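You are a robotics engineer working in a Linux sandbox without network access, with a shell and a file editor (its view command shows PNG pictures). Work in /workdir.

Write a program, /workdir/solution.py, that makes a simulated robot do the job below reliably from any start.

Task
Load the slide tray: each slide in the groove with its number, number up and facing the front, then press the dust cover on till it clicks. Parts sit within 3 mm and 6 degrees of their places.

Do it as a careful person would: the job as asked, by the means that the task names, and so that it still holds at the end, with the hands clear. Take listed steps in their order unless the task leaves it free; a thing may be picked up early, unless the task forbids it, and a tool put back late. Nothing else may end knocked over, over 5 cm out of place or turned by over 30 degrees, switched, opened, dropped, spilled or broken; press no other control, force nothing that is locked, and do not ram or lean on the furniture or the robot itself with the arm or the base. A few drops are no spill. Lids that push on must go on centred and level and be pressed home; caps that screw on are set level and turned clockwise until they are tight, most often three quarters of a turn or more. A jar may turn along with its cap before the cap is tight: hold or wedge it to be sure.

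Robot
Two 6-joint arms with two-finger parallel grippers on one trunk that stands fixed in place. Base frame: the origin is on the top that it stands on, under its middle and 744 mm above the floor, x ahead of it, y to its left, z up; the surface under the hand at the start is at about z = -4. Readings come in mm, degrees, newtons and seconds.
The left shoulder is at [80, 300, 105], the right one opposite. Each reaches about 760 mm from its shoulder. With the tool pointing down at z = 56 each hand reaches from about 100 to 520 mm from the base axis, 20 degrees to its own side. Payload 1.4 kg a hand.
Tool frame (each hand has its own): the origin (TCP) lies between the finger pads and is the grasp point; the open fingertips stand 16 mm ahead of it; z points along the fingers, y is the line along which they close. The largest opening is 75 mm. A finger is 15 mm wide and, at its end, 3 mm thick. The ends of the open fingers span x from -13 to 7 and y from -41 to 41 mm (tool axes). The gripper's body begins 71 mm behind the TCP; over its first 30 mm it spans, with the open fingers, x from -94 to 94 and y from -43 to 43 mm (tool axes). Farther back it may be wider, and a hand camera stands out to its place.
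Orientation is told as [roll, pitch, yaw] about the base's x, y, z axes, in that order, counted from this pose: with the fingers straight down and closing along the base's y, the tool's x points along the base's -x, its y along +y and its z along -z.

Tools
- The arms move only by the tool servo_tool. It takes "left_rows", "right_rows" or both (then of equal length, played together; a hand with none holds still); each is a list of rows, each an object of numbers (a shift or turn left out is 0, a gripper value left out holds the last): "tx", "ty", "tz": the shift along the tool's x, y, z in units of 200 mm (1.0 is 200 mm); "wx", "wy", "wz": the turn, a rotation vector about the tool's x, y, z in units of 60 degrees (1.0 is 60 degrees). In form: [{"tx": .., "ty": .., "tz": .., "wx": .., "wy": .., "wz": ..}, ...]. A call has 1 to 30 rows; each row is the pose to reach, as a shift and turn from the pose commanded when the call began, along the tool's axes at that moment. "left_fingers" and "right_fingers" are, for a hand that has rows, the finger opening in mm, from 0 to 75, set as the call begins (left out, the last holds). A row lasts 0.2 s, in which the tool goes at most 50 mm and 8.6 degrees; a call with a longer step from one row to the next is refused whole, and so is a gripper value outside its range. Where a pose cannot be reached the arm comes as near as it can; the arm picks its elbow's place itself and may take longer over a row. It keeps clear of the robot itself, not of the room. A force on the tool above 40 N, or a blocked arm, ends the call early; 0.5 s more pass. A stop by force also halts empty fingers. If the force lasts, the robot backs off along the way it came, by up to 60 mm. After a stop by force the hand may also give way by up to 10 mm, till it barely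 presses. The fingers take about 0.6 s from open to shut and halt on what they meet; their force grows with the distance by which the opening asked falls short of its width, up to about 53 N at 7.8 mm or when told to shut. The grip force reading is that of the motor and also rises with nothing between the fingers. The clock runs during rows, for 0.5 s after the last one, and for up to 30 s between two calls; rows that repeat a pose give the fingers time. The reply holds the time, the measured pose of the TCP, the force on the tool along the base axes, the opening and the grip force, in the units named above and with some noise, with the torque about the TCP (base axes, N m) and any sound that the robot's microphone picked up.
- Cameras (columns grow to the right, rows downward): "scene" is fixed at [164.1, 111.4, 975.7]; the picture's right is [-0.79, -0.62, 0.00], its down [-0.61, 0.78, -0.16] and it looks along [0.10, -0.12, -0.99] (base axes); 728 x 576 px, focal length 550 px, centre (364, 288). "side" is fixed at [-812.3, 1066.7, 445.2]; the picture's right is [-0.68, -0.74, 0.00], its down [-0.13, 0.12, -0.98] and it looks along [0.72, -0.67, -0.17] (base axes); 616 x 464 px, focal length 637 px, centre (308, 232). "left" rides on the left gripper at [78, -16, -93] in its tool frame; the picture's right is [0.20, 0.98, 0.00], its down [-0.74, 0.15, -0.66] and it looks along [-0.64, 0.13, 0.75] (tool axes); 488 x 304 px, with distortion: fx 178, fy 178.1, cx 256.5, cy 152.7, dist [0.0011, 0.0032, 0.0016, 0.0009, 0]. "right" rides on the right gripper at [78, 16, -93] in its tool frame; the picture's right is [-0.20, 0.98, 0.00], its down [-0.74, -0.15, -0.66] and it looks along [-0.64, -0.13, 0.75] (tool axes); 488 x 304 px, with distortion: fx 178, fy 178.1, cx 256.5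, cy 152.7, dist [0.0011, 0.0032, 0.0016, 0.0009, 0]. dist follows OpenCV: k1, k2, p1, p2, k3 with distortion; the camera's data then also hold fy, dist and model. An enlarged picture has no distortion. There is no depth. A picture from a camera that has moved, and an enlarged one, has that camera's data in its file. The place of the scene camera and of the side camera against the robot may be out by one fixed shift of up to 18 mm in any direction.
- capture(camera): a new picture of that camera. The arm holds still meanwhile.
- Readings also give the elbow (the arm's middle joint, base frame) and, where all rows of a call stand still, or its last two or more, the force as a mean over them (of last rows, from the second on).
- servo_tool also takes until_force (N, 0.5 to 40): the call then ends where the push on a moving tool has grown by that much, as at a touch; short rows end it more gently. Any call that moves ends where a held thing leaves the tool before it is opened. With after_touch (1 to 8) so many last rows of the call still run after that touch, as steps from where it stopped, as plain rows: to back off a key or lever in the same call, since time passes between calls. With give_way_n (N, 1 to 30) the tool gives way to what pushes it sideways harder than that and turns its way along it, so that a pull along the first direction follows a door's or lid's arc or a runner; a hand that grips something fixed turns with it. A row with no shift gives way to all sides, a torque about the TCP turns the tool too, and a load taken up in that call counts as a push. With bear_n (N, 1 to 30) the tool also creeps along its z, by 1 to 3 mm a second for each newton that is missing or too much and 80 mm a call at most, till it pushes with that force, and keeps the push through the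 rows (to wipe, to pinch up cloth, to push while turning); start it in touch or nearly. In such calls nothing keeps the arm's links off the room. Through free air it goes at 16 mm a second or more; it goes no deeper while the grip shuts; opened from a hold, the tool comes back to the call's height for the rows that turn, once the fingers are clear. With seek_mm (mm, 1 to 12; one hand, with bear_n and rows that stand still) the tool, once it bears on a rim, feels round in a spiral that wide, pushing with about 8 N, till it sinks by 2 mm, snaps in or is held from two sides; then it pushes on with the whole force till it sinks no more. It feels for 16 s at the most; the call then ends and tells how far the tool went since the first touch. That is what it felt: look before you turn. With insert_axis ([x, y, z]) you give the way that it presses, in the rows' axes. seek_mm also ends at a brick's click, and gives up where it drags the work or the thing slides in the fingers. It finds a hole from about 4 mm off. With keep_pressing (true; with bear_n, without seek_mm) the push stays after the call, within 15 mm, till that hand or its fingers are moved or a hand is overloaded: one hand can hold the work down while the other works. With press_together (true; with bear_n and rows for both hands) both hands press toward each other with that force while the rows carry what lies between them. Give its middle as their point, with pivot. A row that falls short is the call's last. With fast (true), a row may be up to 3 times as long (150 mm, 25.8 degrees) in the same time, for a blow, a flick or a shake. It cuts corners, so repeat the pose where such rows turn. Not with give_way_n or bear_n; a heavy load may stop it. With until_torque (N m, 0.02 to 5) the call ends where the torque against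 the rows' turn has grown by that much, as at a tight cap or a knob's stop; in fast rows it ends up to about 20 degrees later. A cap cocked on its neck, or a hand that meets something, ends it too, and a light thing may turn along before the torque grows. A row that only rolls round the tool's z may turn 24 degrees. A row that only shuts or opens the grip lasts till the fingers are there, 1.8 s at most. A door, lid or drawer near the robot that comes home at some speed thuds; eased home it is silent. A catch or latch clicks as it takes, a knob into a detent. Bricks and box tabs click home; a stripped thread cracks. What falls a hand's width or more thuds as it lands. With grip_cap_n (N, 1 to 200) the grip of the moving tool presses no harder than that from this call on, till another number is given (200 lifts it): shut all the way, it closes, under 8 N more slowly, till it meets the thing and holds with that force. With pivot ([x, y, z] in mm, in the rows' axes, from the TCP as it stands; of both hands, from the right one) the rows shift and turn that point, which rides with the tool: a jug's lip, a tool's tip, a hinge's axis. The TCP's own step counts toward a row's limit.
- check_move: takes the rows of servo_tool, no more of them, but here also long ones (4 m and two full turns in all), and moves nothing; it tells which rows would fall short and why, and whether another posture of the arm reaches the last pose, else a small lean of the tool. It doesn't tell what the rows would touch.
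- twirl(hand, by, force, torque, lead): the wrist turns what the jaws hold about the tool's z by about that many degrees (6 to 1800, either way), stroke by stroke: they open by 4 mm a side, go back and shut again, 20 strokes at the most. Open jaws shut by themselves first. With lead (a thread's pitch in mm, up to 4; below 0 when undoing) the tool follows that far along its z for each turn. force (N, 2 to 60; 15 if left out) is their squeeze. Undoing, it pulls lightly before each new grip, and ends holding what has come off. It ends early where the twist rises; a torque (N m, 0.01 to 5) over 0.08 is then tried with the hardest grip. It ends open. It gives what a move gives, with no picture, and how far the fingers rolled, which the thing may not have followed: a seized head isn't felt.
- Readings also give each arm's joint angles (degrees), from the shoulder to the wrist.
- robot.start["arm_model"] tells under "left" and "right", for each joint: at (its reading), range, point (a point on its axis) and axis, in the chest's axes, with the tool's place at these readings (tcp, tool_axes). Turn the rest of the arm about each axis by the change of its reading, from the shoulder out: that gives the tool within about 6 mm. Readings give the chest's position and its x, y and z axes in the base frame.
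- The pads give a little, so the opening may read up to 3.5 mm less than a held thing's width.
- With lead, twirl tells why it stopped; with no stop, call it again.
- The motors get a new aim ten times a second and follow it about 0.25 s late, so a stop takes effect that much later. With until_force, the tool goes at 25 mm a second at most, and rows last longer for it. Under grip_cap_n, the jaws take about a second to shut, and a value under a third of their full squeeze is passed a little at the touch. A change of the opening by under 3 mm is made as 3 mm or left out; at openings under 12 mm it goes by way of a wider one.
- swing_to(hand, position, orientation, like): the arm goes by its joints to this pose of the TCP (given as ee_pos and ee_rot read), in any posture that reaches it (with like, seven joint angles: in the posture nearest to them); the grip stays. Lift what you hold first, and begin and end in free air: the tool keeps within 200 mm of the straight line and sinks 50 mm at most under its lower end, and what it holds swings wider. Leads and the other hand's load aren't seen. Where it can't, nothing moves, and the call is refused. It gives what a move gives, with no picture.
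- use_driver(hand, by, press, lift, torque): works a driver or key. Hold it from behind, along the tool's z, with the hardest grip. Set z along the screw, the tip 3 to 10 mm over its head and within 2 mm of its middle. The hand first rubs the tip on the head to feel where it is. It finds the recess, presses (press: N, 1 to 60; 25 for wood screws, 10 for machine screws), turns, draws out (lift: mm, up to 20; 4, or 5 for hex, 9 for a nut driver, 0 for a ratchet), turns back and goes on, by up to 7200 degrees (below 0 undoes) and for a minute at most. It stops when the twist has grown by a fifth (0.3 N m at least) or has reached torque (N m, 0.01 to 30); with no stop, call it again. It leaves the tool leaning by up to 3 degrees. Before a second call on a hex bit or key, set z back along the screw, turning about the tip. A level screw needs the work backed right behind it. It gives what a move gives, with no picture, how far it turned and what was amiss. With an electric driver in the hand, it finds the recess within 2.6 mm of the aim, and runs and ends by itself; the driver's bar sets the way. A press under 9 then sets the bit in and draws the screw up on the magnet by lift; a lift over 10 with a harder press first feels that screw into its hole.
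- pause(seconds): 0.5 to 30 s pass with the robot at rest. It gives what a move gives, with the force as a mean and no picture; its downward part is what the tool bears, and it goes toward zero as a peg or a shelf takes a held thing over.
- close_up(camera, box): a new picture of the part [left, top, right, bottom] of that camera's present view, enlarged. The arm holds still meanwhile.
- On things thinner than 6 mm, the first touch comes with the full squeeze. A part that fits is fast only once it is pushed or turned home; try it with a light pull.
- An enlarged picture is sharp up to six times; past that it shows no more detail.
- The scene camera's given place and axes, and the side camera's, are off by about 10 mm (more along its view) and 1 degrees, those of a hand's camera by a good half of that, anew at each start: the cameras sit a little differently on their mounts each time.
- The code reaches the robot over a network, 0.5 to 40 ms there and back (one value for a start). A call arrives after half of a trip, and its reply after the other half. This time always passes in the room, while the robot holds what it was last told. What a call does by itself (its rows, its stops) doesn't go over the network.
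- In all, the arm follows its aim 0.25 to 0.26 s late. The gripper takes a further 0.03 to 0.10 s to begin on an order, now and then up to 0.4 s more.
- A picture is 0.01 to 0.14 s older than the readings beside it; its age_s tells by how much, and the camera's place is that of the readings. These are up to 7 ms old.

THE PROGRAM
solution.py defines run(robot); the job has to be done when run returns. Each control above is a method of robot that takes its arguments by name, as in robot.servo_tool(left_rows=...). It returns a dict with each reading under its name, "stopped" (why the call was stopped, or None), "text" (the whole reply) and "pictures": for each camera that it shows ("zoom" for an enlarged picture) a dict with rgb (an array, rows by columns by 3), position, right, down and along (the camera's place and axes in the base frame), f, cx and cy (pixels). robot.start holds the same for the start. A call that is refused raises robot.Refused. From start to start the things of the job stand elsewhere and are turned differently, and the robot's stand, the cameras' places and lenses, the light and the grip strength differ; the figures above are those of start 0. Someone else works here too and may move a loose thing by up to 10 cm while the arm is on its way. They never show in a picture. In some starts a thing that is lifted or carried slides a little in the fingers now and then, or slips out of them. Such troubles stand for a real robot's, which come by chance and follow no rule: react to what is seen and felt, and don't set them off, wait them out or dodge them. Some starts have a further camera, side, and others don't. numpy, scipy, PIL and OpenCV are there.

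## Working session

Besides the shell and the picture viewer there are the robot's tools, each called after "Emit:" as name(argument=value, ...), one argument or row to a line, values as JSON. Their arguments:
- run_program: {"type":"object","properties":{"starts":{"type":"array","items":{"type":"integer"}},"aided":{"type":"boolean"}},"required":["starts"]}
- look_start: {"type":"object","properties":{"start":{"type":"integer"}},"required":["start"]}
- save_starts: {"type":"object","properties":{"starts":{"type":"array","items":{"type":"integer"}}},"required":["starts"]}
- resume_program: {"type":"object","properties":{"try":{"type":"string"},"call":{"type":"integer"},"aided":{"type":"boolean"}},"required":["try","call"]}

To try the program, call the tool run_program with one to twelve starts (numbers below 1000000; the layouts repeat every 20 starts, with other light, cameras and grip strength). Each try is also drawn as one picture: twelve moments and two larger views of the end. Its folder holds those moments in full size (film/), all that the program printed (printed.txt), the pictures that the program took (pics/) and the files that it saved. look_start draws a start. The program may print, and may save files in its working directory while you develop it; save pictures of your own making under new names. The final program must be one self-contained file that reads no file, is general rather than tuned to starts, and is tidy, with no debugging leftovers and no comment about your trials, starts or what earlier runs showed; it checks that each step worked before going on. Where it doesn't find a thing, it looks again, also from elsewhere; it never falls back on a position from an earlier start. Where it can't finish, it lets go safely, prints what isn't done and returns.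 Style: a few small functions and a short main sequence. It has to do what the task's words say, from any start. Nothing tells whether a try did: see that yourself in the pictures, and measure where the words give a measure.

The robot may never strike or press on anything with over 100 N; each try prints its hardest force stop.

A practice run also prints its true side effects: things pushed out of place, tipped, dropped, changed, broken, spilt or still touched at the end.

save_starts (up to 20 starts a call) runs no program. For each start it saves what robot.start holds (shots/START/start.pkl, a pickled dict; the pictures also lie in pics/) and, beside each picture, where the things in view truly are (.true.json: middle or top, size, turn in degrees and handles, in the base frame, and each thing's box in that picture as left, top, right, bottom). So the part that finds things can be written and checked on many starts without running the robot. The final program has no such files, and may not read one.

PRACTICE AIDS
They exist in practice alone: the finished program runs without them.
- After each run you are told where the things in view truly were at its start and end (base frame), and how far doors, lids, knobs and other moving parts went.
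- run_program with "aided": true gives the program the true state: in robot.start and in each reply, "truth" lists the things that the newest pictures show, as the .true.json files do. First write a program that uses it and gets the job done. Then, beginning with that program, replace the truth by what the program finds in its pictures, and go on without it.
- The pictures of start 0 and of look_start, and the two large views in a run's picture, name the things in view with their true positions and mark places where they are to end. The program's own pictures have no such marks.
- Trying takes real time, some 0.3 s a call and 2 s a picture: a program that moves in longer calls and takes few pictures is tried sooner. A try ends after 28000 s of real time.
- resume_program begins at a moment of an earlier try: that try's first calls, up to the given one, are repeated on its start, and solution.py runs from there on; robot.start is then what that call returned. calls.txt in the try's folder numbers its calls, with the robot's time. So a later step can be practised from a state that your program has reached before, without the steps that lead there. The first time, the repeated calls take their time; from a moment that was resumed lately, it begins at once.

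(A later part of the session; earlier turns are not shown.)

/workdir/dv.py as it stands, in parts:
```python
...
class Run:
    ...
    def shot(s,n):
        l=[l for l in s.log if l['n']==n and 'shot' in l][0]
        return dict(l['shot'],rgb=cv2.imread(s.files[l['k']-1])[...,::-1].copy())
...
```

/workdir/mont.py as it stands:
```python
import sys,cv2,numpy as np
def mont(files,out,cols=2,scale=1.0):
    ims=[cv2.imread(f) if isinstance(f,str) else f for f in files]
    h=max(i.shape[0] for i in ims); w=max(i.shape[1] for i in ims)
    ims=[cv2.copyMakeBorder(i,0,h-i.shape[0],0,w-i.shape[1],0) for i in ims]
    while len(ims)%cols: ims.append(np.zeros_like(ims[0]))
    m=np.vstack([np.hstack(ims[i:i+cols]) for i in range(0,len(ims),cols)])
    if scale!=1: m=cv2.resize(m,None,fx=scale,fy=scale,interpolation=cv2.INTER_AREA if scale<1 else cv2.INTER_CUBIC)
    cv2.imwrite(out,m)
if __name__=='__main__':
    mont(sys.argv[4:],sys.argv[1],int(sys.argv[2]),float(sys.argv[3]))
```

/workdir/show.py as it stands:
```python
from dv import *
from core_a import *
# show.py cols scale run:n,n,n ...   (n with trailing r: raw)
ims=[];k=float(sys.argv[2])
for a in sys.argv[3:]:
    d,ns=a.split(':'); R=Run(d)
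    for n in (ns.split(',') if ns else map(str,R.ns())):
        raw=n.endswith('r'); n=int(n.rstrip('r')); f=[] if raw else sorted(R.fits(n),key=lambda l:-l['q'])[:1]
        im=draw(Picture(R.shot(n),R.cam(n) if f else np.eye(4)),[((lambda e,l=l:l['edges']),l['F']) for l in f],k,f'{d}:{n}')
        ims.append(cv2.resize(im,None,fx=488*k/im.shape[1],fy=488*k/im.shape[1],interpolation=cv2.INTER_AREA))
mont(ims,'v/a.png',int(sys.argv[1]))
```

```bash
cd /workdir; grep -v ' mv ' runs/010_start0/dbg.txt | cut -c1-130 | head -90; tail -42 runs/010_start9/dbg.txt | cut -c1-150
```

```text
#2 tray [315.0 10.5 1.3 -0.5 2.5 1.9] 1.00
#6 fingers [-1.3 -2.0 4.7 0.4 0.0 -0.1] 0.99
#8 bearings [-10.4 8.9 -3.7 1.5 -0.2 -3.2] 18
#10 bearings [0.0 2.7 1.5 -0.5 0.3 0.1] 11
#12 bearings [0.5 -3.7 -2.7 1.2 -0.1 -0.4] 22
#14 bearings [-3.2 -0.3 -0.1 -0.5 -1.2 -0.1] 21
#16 bearings [5.1 -1.0 -1.0 1.1 0.1 0.1] 7
#18 bearings [-0.5 -4.2 -0.3 -0.6 0.3 0.0] 11
#18 errors [-0.0 -0.0 0.3 0.6 -0.4 -3.1 -3.8 3.9 -4.1 0.4 -0.7 0.7] 5.09
#21 read 1 0.59 0.69
#21 cand [35.3 213.8 -1.7 0.4 -4.9 0.4] 0.84 0.99
#22 read 1 0.58 0.79
#22 cand [36.8 131.2 -4.3 -1.8 -4.0 -0.9] 0.89 0.79
#23 read 1 0.70 0.97
#23 cand [107.6 214.1 0.9 0.3 -0.2 0.3] 0.86 1.00
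#24 read 8 0.64 0.64
#24 cand [19.7 286.9 11.7 -0.2 -1.0 -7.7] 0.81 0.62
#25 read 6 0.78 0.80
#25 cand [98.2 164.9 5.0 0.8 1.4 -0.7] 0.73 0.45
#26 read 8 0.86 0.99
#26 cand [107.6 133.9 0.0 0.8 0.9 0.9] 0.82 0.94
#27 read 9 0.44 0.44
#27 cand [28.1 290.2 -11.1 -1.1 -2.5 -2.7] 0.70 0.38
#30 read 10 0.61 0.66
#30 cand [31.4 211.5 -6.1 0.2 -0.8 -4.5] 0.78 0.76
#31 read 1 0.56 0.78
#31 cand [33.8 130.6 -2.2 -0.3 -2.3 0.2] 0.98 0.89
#32 read 1 0.49 0.72
#32 cand [107.7 211.4 -1.0 0.3 -0.9 -0.1] 0.90 1.00
#33 read 10 0.75 0.93
#33 cand [29.2 290.7 2.8 0.4 -0.5 -2.9] 0.95 0.83
#34 read 1 0.60 0.76
#34 cand [105.0 132.0 0.3 0.9 -0.5 2.2] 0.96 0.93
#37 fingers [-2.5 2.8 7.5 -0.2 0.0 0.2] 0.90
#39 bearings [-13.3 -1.5 -4.5 -1.7 0.1 -0.7] 20
#41 bearings [0.2 4.4 2.6 0.6 0.4 0.0] 11
#43 bearings [0.4 -3.2 -4.4 -0.4 -0.1 0.3] 22
#45 bearings [-2.2 4.0 2.6 -0.1 0.4 -0.1] 21
#47 bearings [1.0 1.9 3.1 -0.3 0.1 -0.4] 8
#49 bearings [1.0 -2.6 -3.6 0.5 0.2 -0.2] 11
#49 errors [-0.0 0.2 -0.1 1.2 -0.4 0.8 -6.0 -0.7 -6.3 -0.5 -0.5 -0.7] 5.01
#52 read 4 0.61 0.99
#52 cand [16.9 -293.8 -0.0 1.1 1.5 0.8] 0.99 0.87
#53 read 9 0.83 0.99
#53 cand [18.4 -214.4 -1.7 -0.5 1.0 -0.4] 0.97 0.99
#54 read 1 0.36 0.57
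#54 cand [14.2 -136.8 1.0 -0.6 -1.2 -4.4] 0.83 0.55
#57 read 4 0.61 0.99
#57 cand [17.9 -292.5 -0.3 0.8 1.3 1.1] 0.99 0.94
#58 read 9 0.83 0.99
#58 cand [17.5 -212.3 -0.2 -0.4 0.6 0.1] 0.98 0.96
#59 read 2 0.73 0.99
#59 cand [-58.3 -132.0 -1.0 -0.1 1.5 0.3] 0.87 0.61
#60 read 10 0.63 0.65
#60 cand [-58.9 -212.7 -4.6 -0.4 0.7 6.7] 0.76 0.51
#61 read 7 0.69 0.99
#61 cand [17.8 -132.5 -0.8 -0.9 0.4 -0.5] 0.98 1.00
#62 read 1 0.66 0.70
#62 cand [-59.2 -291.0 -0.2 -0.3 -0.3 1.5] 0.80 0.54
#66 pick 10 [30.5 294.3 1.3 0.6 -0.0 -0.2] 1.00
#66 read 10 0.73 0.95
#68 at [30.6 294.2 1.3 0.5 -0.5 -0.0] 0.88 miss [-1.0 -0.4 -0.1 -0.1 0.6 -0.3]
#74 bearings [-0.4 -1.9 -0.9 -0.1 -0.1 -0.2] 5
#74 held [62.4 -0.9 59.4 0.3 0.1 -0.1] 0.98 grip [-1.5 -0.4 32.1 -0.1 -29.9 -0.1]
#76 bearings [0.3 0.1 0.1 -0.0 -0.0 -0.0] 7
#76 held [64.9 0.1 39.2 -0.5 -0.4 -0.7] 0.98 grip [-1.4 -0.6 32.1 0.5 -29.8 0.5]
#79 bearings [0.1 0.4 -0.1 0.1 0.2 0.0] 8
#79 held [64.8 -0.4 7.1 0.1 0.7 0.7] 0.91 grip [-2.3 -0.4 32.5 -0.2 -30.3 -0.4]
#82 TRUTH 10 [64.1 1.8 30.0] 1.00 0
#85 pick 9 [17.4 -212.7 -0.2 -0.8 -0.0 -0.3] 0.85
#85 read 9 0.83 0.99
#87 at [17.6 -212.0 -0.2 -0.4 -0.5 -0.1] 0.88 miss [-1.6 -0.9 -0.9 -0.4 0.9 -0.2]
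#93 bearings [0.3 0.7 -0.6 0.1 -0.0 0.0] 7
#93 held [47.5 0.0 61.1 -0.4 0.4 -0.9] 0.93 grip [-2.3 -0.1 31.8 0.5 -30.3 0.5]
#95 bearings [0.0 0.4 0.4 0.0 0.1 0.1] 9
#95 held [48.3 0.2 40.3 0.3 -0.1 0.2] 0.90 grip [-2.5 -0.0 31.9 0.2 -30.5 0.3]
#98 bearings [0.5 -0.4 -0.3 0.0 0.0 -0.1] 8
#98 held [49.0 0.3 8.1 0.5 -0.2 -0.2] 0.82 grip [-2.8 -0.2 32.0 0.5 -30.6 0.7]
#101 TRUTH 9 [48.1 1.3 30.0] 1.00 0
#104 pick 8 [109.5 132.0 1.1 0.4 -0.9 -0.4] 0.95
#104 read 8 0.82 0.98
#106 at [109.6 131.6 0.9 0.2 -0.9 -0.3] 0.84 miss [-0.9 0.5 0.9 0.3 0.6 0.0]
#112 bearings [-0.5 0.4 0.3 -0.0 -0.1 -0.0] 8
#112 held [27.3 0.8 58.9 0.2 0.9 0.2] 0.93 grip [-1.7 -0.3 32.9 -0.2 -30.9 -0.6]
#114 bearings [-0.3 -0.4 0.2 0.0 -0.0 -0.1] 10
#114 held [32.5 -0.9 39.3 -0.1 -0.0 0.5] 0.93 grip [-1.8 -0.3 32.9 -0.4 -30.9 -0.8]
#116 bearings [-0.1 -0.1 -0.1 -0.0 0.0 0.0] 10
#116 held [31.9 0.4 37.9 0.1 -0.2 -0.1] 0.92 grip [-1.7 -0.3 32.9 -0.4 -30.9 -0.9]
#119 bearings [0.3 -0.1 0.3 0.1 0.1 0.1] 9
#119 held [32.4 -0.7 7.7 -0.7 -0.4 -1.1] 0.93 grip [-1.5 -0.3 32.8 0.3 -30.8 0.0]
#209     mv r 330.90 [350.3, -7.1, 124.1] [-1.0, -28.4, 83.0] F [-0.2, 0.1, -1.1] g 49.20 55.70
#210 bearings [-0.3 -0.4 -0.2 -0.0 -0.0 -0.1] 8
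#210 held [5.2 5.1 63.0 3.0 -4.9 89.8] 0.58 grip [5.4 0.9 42.4 -0.0 -20.6 0.0]
#210 TRUTH 0 [4.5 5.4 86.0] 180.00 4
#211     mv r 335.00 [348.2, -5.4, 99.6] [-0.1, -23.9, 82.6] F [0.4, 0.4, -0.5] g 49.20 55.70
#212 bearings [-0.4 -0.9 -0.1 0.1 -0.0 -0.1] 11
#212 held [4.6 -0.6 38.1 -2.3 3.2 91.2] 0.56 grip [4.2 3.0 43.7 -1.0 -24.6 -1.2]
#212 TRUTH 0 [2.6 4.2 63.0] 180.00 8
#213     mv r 338.60 [342.5, -8.6, 97.9] [-0.5, -26.8, 81.7] F [0.4, 0.7, -1.3] g 49.20 56.00
#214 bearings [1.0 1.0 -0.2 0.0 0.0 0.2] 11
#214 held [-1.0 -2.4 34.1 -4.2 5.3 92.0] 0.60 grip [2.0 4.1 45.4 -2.0 -30.0 -2.8]
#214 TRUTH 0 [-3.3 2.7 60.0] 179.00 6
#215     mv r 342.20 [341.4, -14.3, 100.6] [-0.8, -32.3, 80.0] F [-0.5, -0.5, -0.9] g 49.20 56.30
#216 bearings [-0.8 0.1 0.0 -0.1 -0.0 0.0] 11
#216 held [-3.5 -0.1 34.1 -1.8 1.0 88.4] 0.66 grip [-1.7 0.6 47.4 -1.2 -31.3 -1.4]
#216 TRUTH 0 [-2.9 -1.3 63.0] 177.00 1
#217     mv r 345.80 [346.9, -16.3, 102.7] [0.1, -34.1, 80.9] F [-0.5, 0.0, -0.7] g 49.20 56.00
#218 bearings [-0.3 -0.4 0.1 0.2 -0.0 -0.0] 11
#218 held [-3.3 5.1 34.4 0.5 -2.5 86.7] 0.57 grip [-4.6 -5.5 49.5 1.3 -29.4 1.3]
#218 TRUTH 0 [2.2 -1.8 65.0] 178.00 2
#219     mv r 349.40 [353.1, -18.7, 106.3] [1.2, -32.5, 83.4] F [-0.7, -0.1, -1.1] g 49.20 55.60
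#220 bearings [0.6 0.2 0.1 -0.2 0.0 -0.0] 11
#220 held [0.4 2.3 38.8 0.5 -1.2 89.3] 0.54 grip [-4.4 -5.9 49.4 1.6 -28.9 1.7]
#220 TRUTH 0 [6.2 -2.5 69.0] 181.00 1
#221     mv r 351.50 [354.0, -17.9, 95.5] [1.3, -32.3, 84.1] F [0.0, -0.6, 1.6] g 49.20 56.10
#222 bearings [0.2 -0.1 0.1 -0.1 0.0 -0.2] 11
#222 held [2.4 0.3 30.9 -0.4 -2.9 87.8] 0.60 grip [-1.0 -6.3 46.5 3.9 -28.1 3.2]
#222 TRUTH 0 [7.1 -1.4 58.0] 182.00 1
#223     mv r 352.90 [354.2, -18.1, 95.3] [1.3, -32.3, 84.1] F [-0.5, -0.3, 3.4] g 49.20 55.60
#224     mv r 354.00 [353.6, -17.2, 95.0] [1.3, -32.4, 84.2] F [0.9, -1.0, 6.3] g 49.20 55.90
#225     mv r 355.20 [353.7, -17.7, 94.6] [0.8, -32.8, 84.4] F [0.1, -1.4, 2.7] g 49.20 56.10
#226     mv r 356.30 [353.6, -17.7, 94.6] [0.8, -32.9, 84.4] F [0.6, -0.5, 4.9] g 49.20 56.00
#227     mv r 357.50 [353.8, -17.8, 94.1] [0.9, -33.0, 84.3] F [0.0, -0.6, 8.4] g 49.20 56.00
#228     mv r 358.60 [353.6, -17.4, 93.7] [1.3, -33.4, 84.1] F [1.7, -0.8, 7.6] g 49.20 56.00
#229     mv r 359.80 [353.5, -17.1, 93.6] [1.2, -33.8, 84.1] F [1.8, -3.0, 12.5] g 49.20 55.80
#230     mv r 360.90 [353.5, -17.0, 93.4] [1.2, -34.0, 84.1] F [1.6, -2.4, 11.1] g 49.20 56.80
#231 bearings [-0.6 -1.3 2.0 0.0 0.0 -0.2] 11
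#231 held [2.0 6.2 30.4 6.5 -7.1 89.8] 0.49 grip [-1.8 -6.3 47.0 1.6 -22.7 1.1]
#231 TRUTH 0 [8.2 -2.3 58.0] 182.00 2
#232     mv r 363.30 [354.1, -18.1, 94.7] [1.3, -34.1, 83.9] F [-0.1, -0.4, 0.6] g 74.90 0.10
#233     mv r 364.60 [354.6, -19.6, 137.3] [1.3, -32.3, 84.1] F [0.6, -1.0, -0.7] g 74.90 0.10
#234     mv r 367.90 [287.6, -325.3, 169.6] [2.5, -33.5, -2.5] F [0.3, -0.6, -0.9] g 74.90 0.10
```

```bash
cd /workdir && grep -v ' mv ' runs/010_start9/dbg.txt | grep -A8 ' cover ' | cut -c1-130 | head -14; python3 show.py 3 1.4 '010_start0:20r,21,22,29r,32,56r' '010_start9:210,220,231'
```

```text
#198 cover [102.0 -213.3 -0.5 -0.7 0.1 0.5] 0.99
#200 cover [101.4 -212.3 0.1 -0.9 -0.2 0.2] 0.87 [0.4 -2.2 35.0 0.2 -0.2 -0.0]
#202 cover [101.2 -211.5 0.4 -0.8 0.8 0.2] 0.82 [1.3 -0.5 -0.4 0.1 -0.8 0.1]
#208 bearings [-0.0 1.9 2.0 0.1 0.0 -0.4] 9
#208 held [-5.8 -3.5 69.0 5.1 -2.6 89.8] 0.52 grip [6.5 -3.3 42.2 -1.4 -24.8 0.6]
#208 TRUTH 0 [0.0 -0.0 92.0] 180.00 0
#210 bearings [-0.3 -0.4 -0.2 -0.0 -0.0 -0.1] 8
#210 held [5.2 5.1 63.0 3.0 -4.9 89.8] 0.58 grip [5.4 0.9 42.4 -0.0 -20.6 0.0]
#210 TRUTH 0 [4.5 5.4 86.0] 180.00 4
#212 bearings [-0.4 -0.9 -0.1 0.1 -0.0 -0.1] 11
#212 held [4.6 -0.6 38.1 -2.3 3.2 91.2] 0.56 grip [4.2 3.0 43.7 -1.0 -24.6 -1.2]
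```

View /workdir/v/a.png

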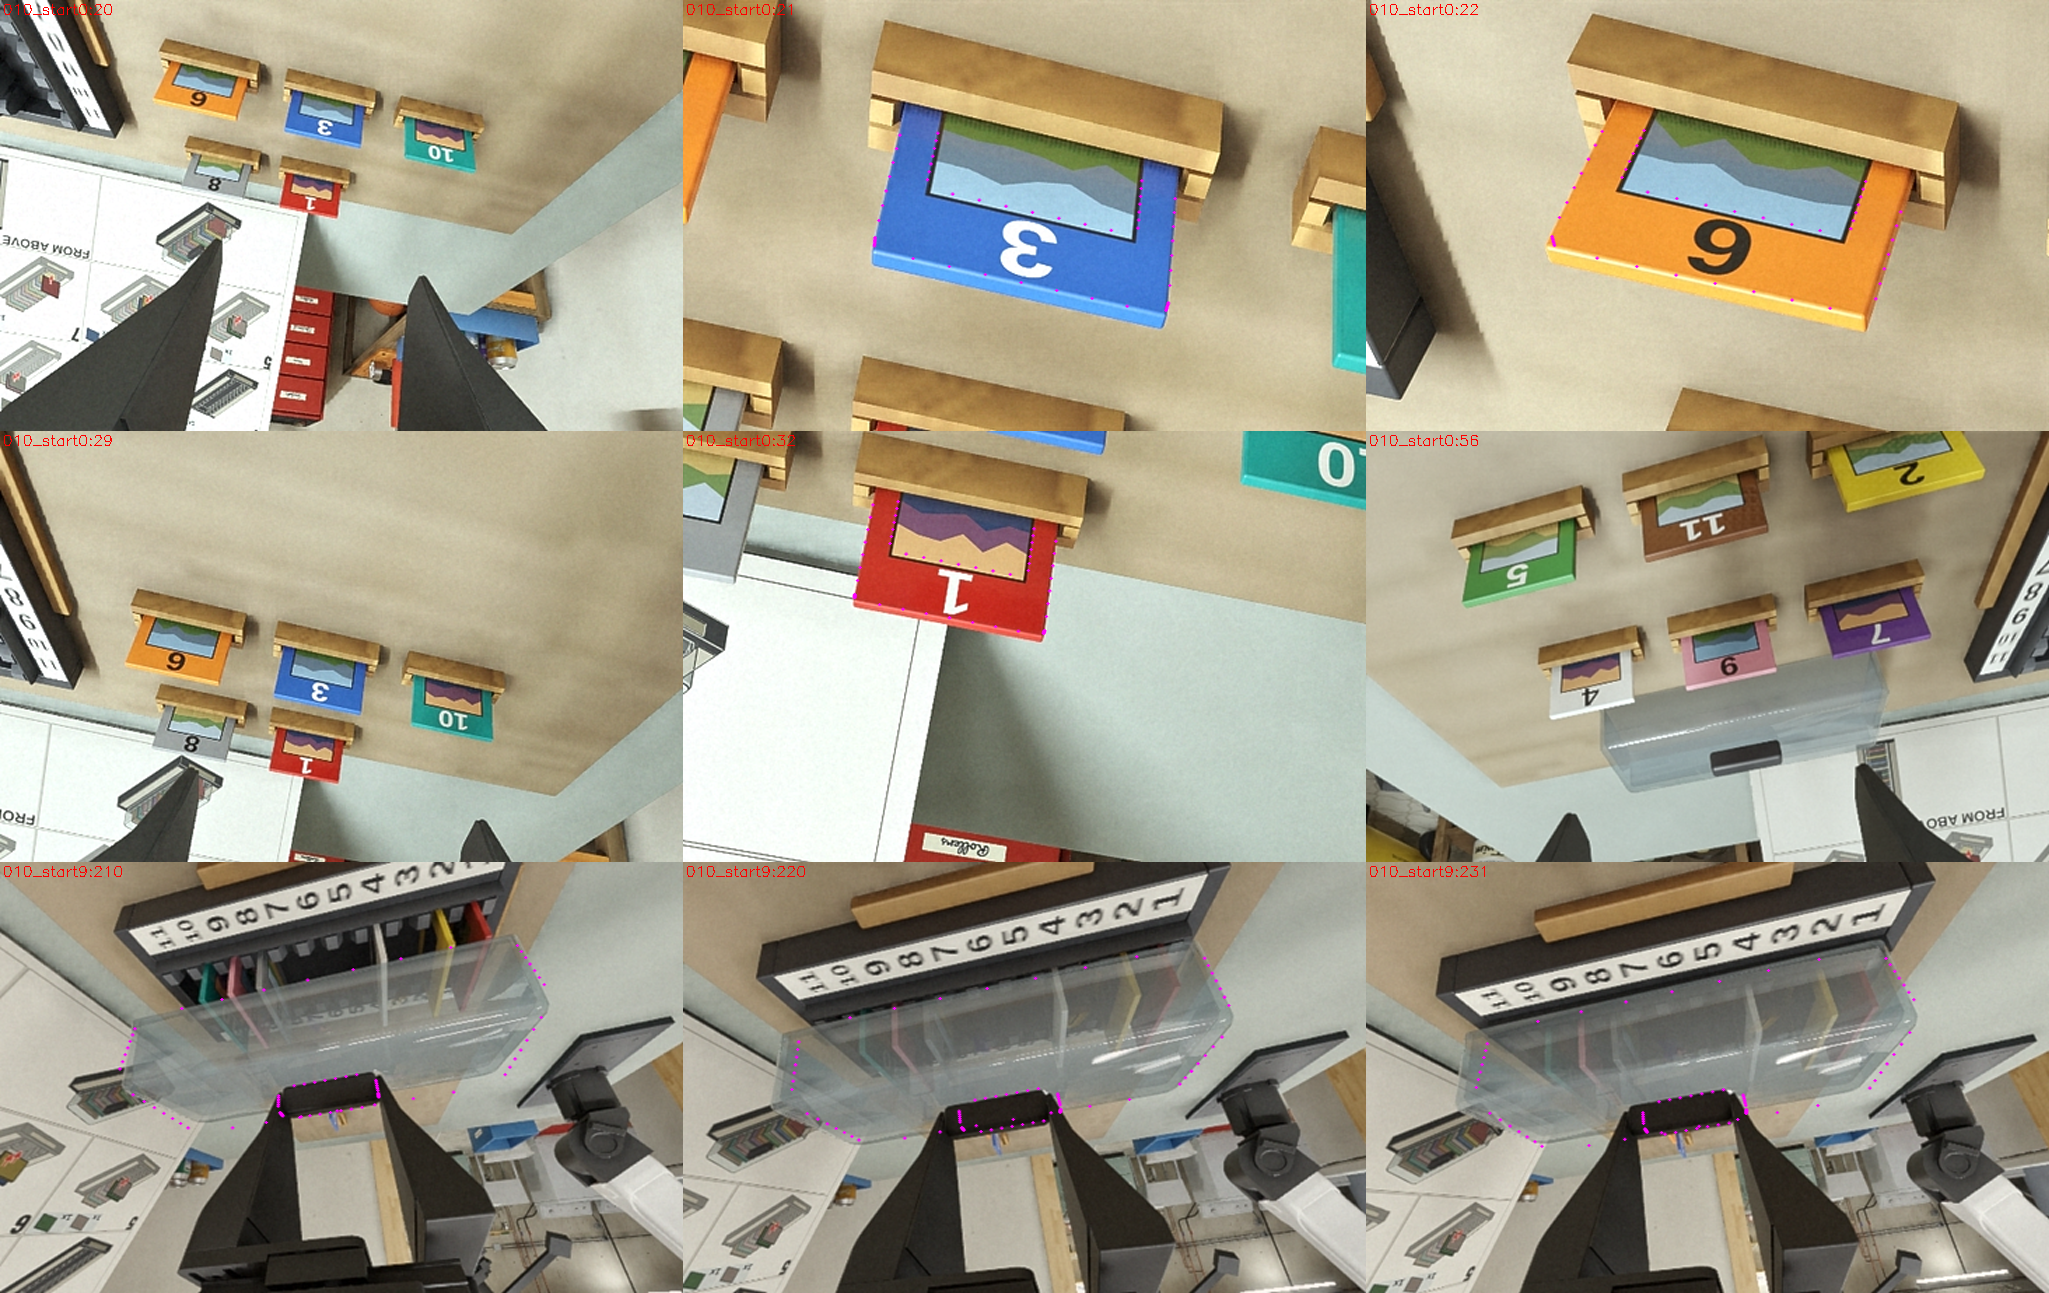

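```bash
cd /workdir && python3 show.py 2 2 '010_start0:21,23'; grep -E '^#(18|19|20|21|22|28) ' runs/010_start0/dbg.txt; python3 - <<'E'
from dv import *
R=Run('010_start0')
for n in (20,21,22,23):
    s=R.shot(n); print(n,{k:v for k,v in s.items() if k!='rgb'},s['rgb'].shape)
E
```

```text
#18 bearings [-0.5 -4.2 -0.3 -0.6 0.3 0.0] 11
#18 errors [-0.0 -0.0 0.3 0.6 -0.4 -3.1 -3.8 3.9 -4.1 0.4 -0.7 0.7] 5.09
#19     mv l 32.40 [304.9, 223.5, 188.3] [-2.4, -25.5, 4.6] F [-0.7, -0.8, -1.1] g 75.10 0.10
#21 read 1 0.59 0.69
#21 cand [35.3 213.8 -1.7 0.4 -4.9 0.4] 0.84 0.99
#22 read 1 0.58 0.79
#22 cand [36.8 131.2 -4.3 -1.8 -4.0 -0.9] 0.89 0.79
#28     mv l 34.60 [247.9, 222.5, 190.9] [-2.4, -25.5, 5.0] F [1.6, -0.2, 1.4] g 75.10 0.00
20 {'position': array([196.1, 202.6, 240.3]), 'right': array([-0.2,  1. , -0.1]), 'down': array([0.4, 0.2, 0.9]), 'along': array([ 0.9,  0.2, -0.4]), 'f': 237.2, 'cx': 232.2, 'cy': 213.9, 'age_s': 0.131, 'n': 20} (308, 488, 3)
21 {'position': array([196.1, 202.6, 240.3]), 'right': array([-0.2,  1. , -0.1]), 'down': array([0.4, 0.2, 0.9]), 'along': array([ 0.9,  0.2, -0.4]), 'f': 912.2, 'cx': 246.7, 'cy': 650.2, 'age_s': 0.11, 'n': 21} (308, 488, 3)
22 {'position': array([196.1, 202.6, 240.3]), 'right': array([-0.2,  1. , -0.1]), 'down': array([0.4, 0.2, 0.9]), 'along': array([ 0.9,  0.2, -0.4]), 'f': 912.2, 'cx': 600.8, 'cy': 727.3, 'age_s': 0.13, 'n': 22} (308, 488, 3)
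23 {'position': array([196.1, 202.6, 240.3]), 'right': array([-0.2,  1. , -0.1]), 'down': array([0.4, 0.2, 0.9]), 'along': array([ 0.9,  0.2, -0.4]), 'f': 913.5, 'cx': 256.7, 'cy': 394.0, 'age_s': 0.113, 'n': 23} (308, 488, 3)
```

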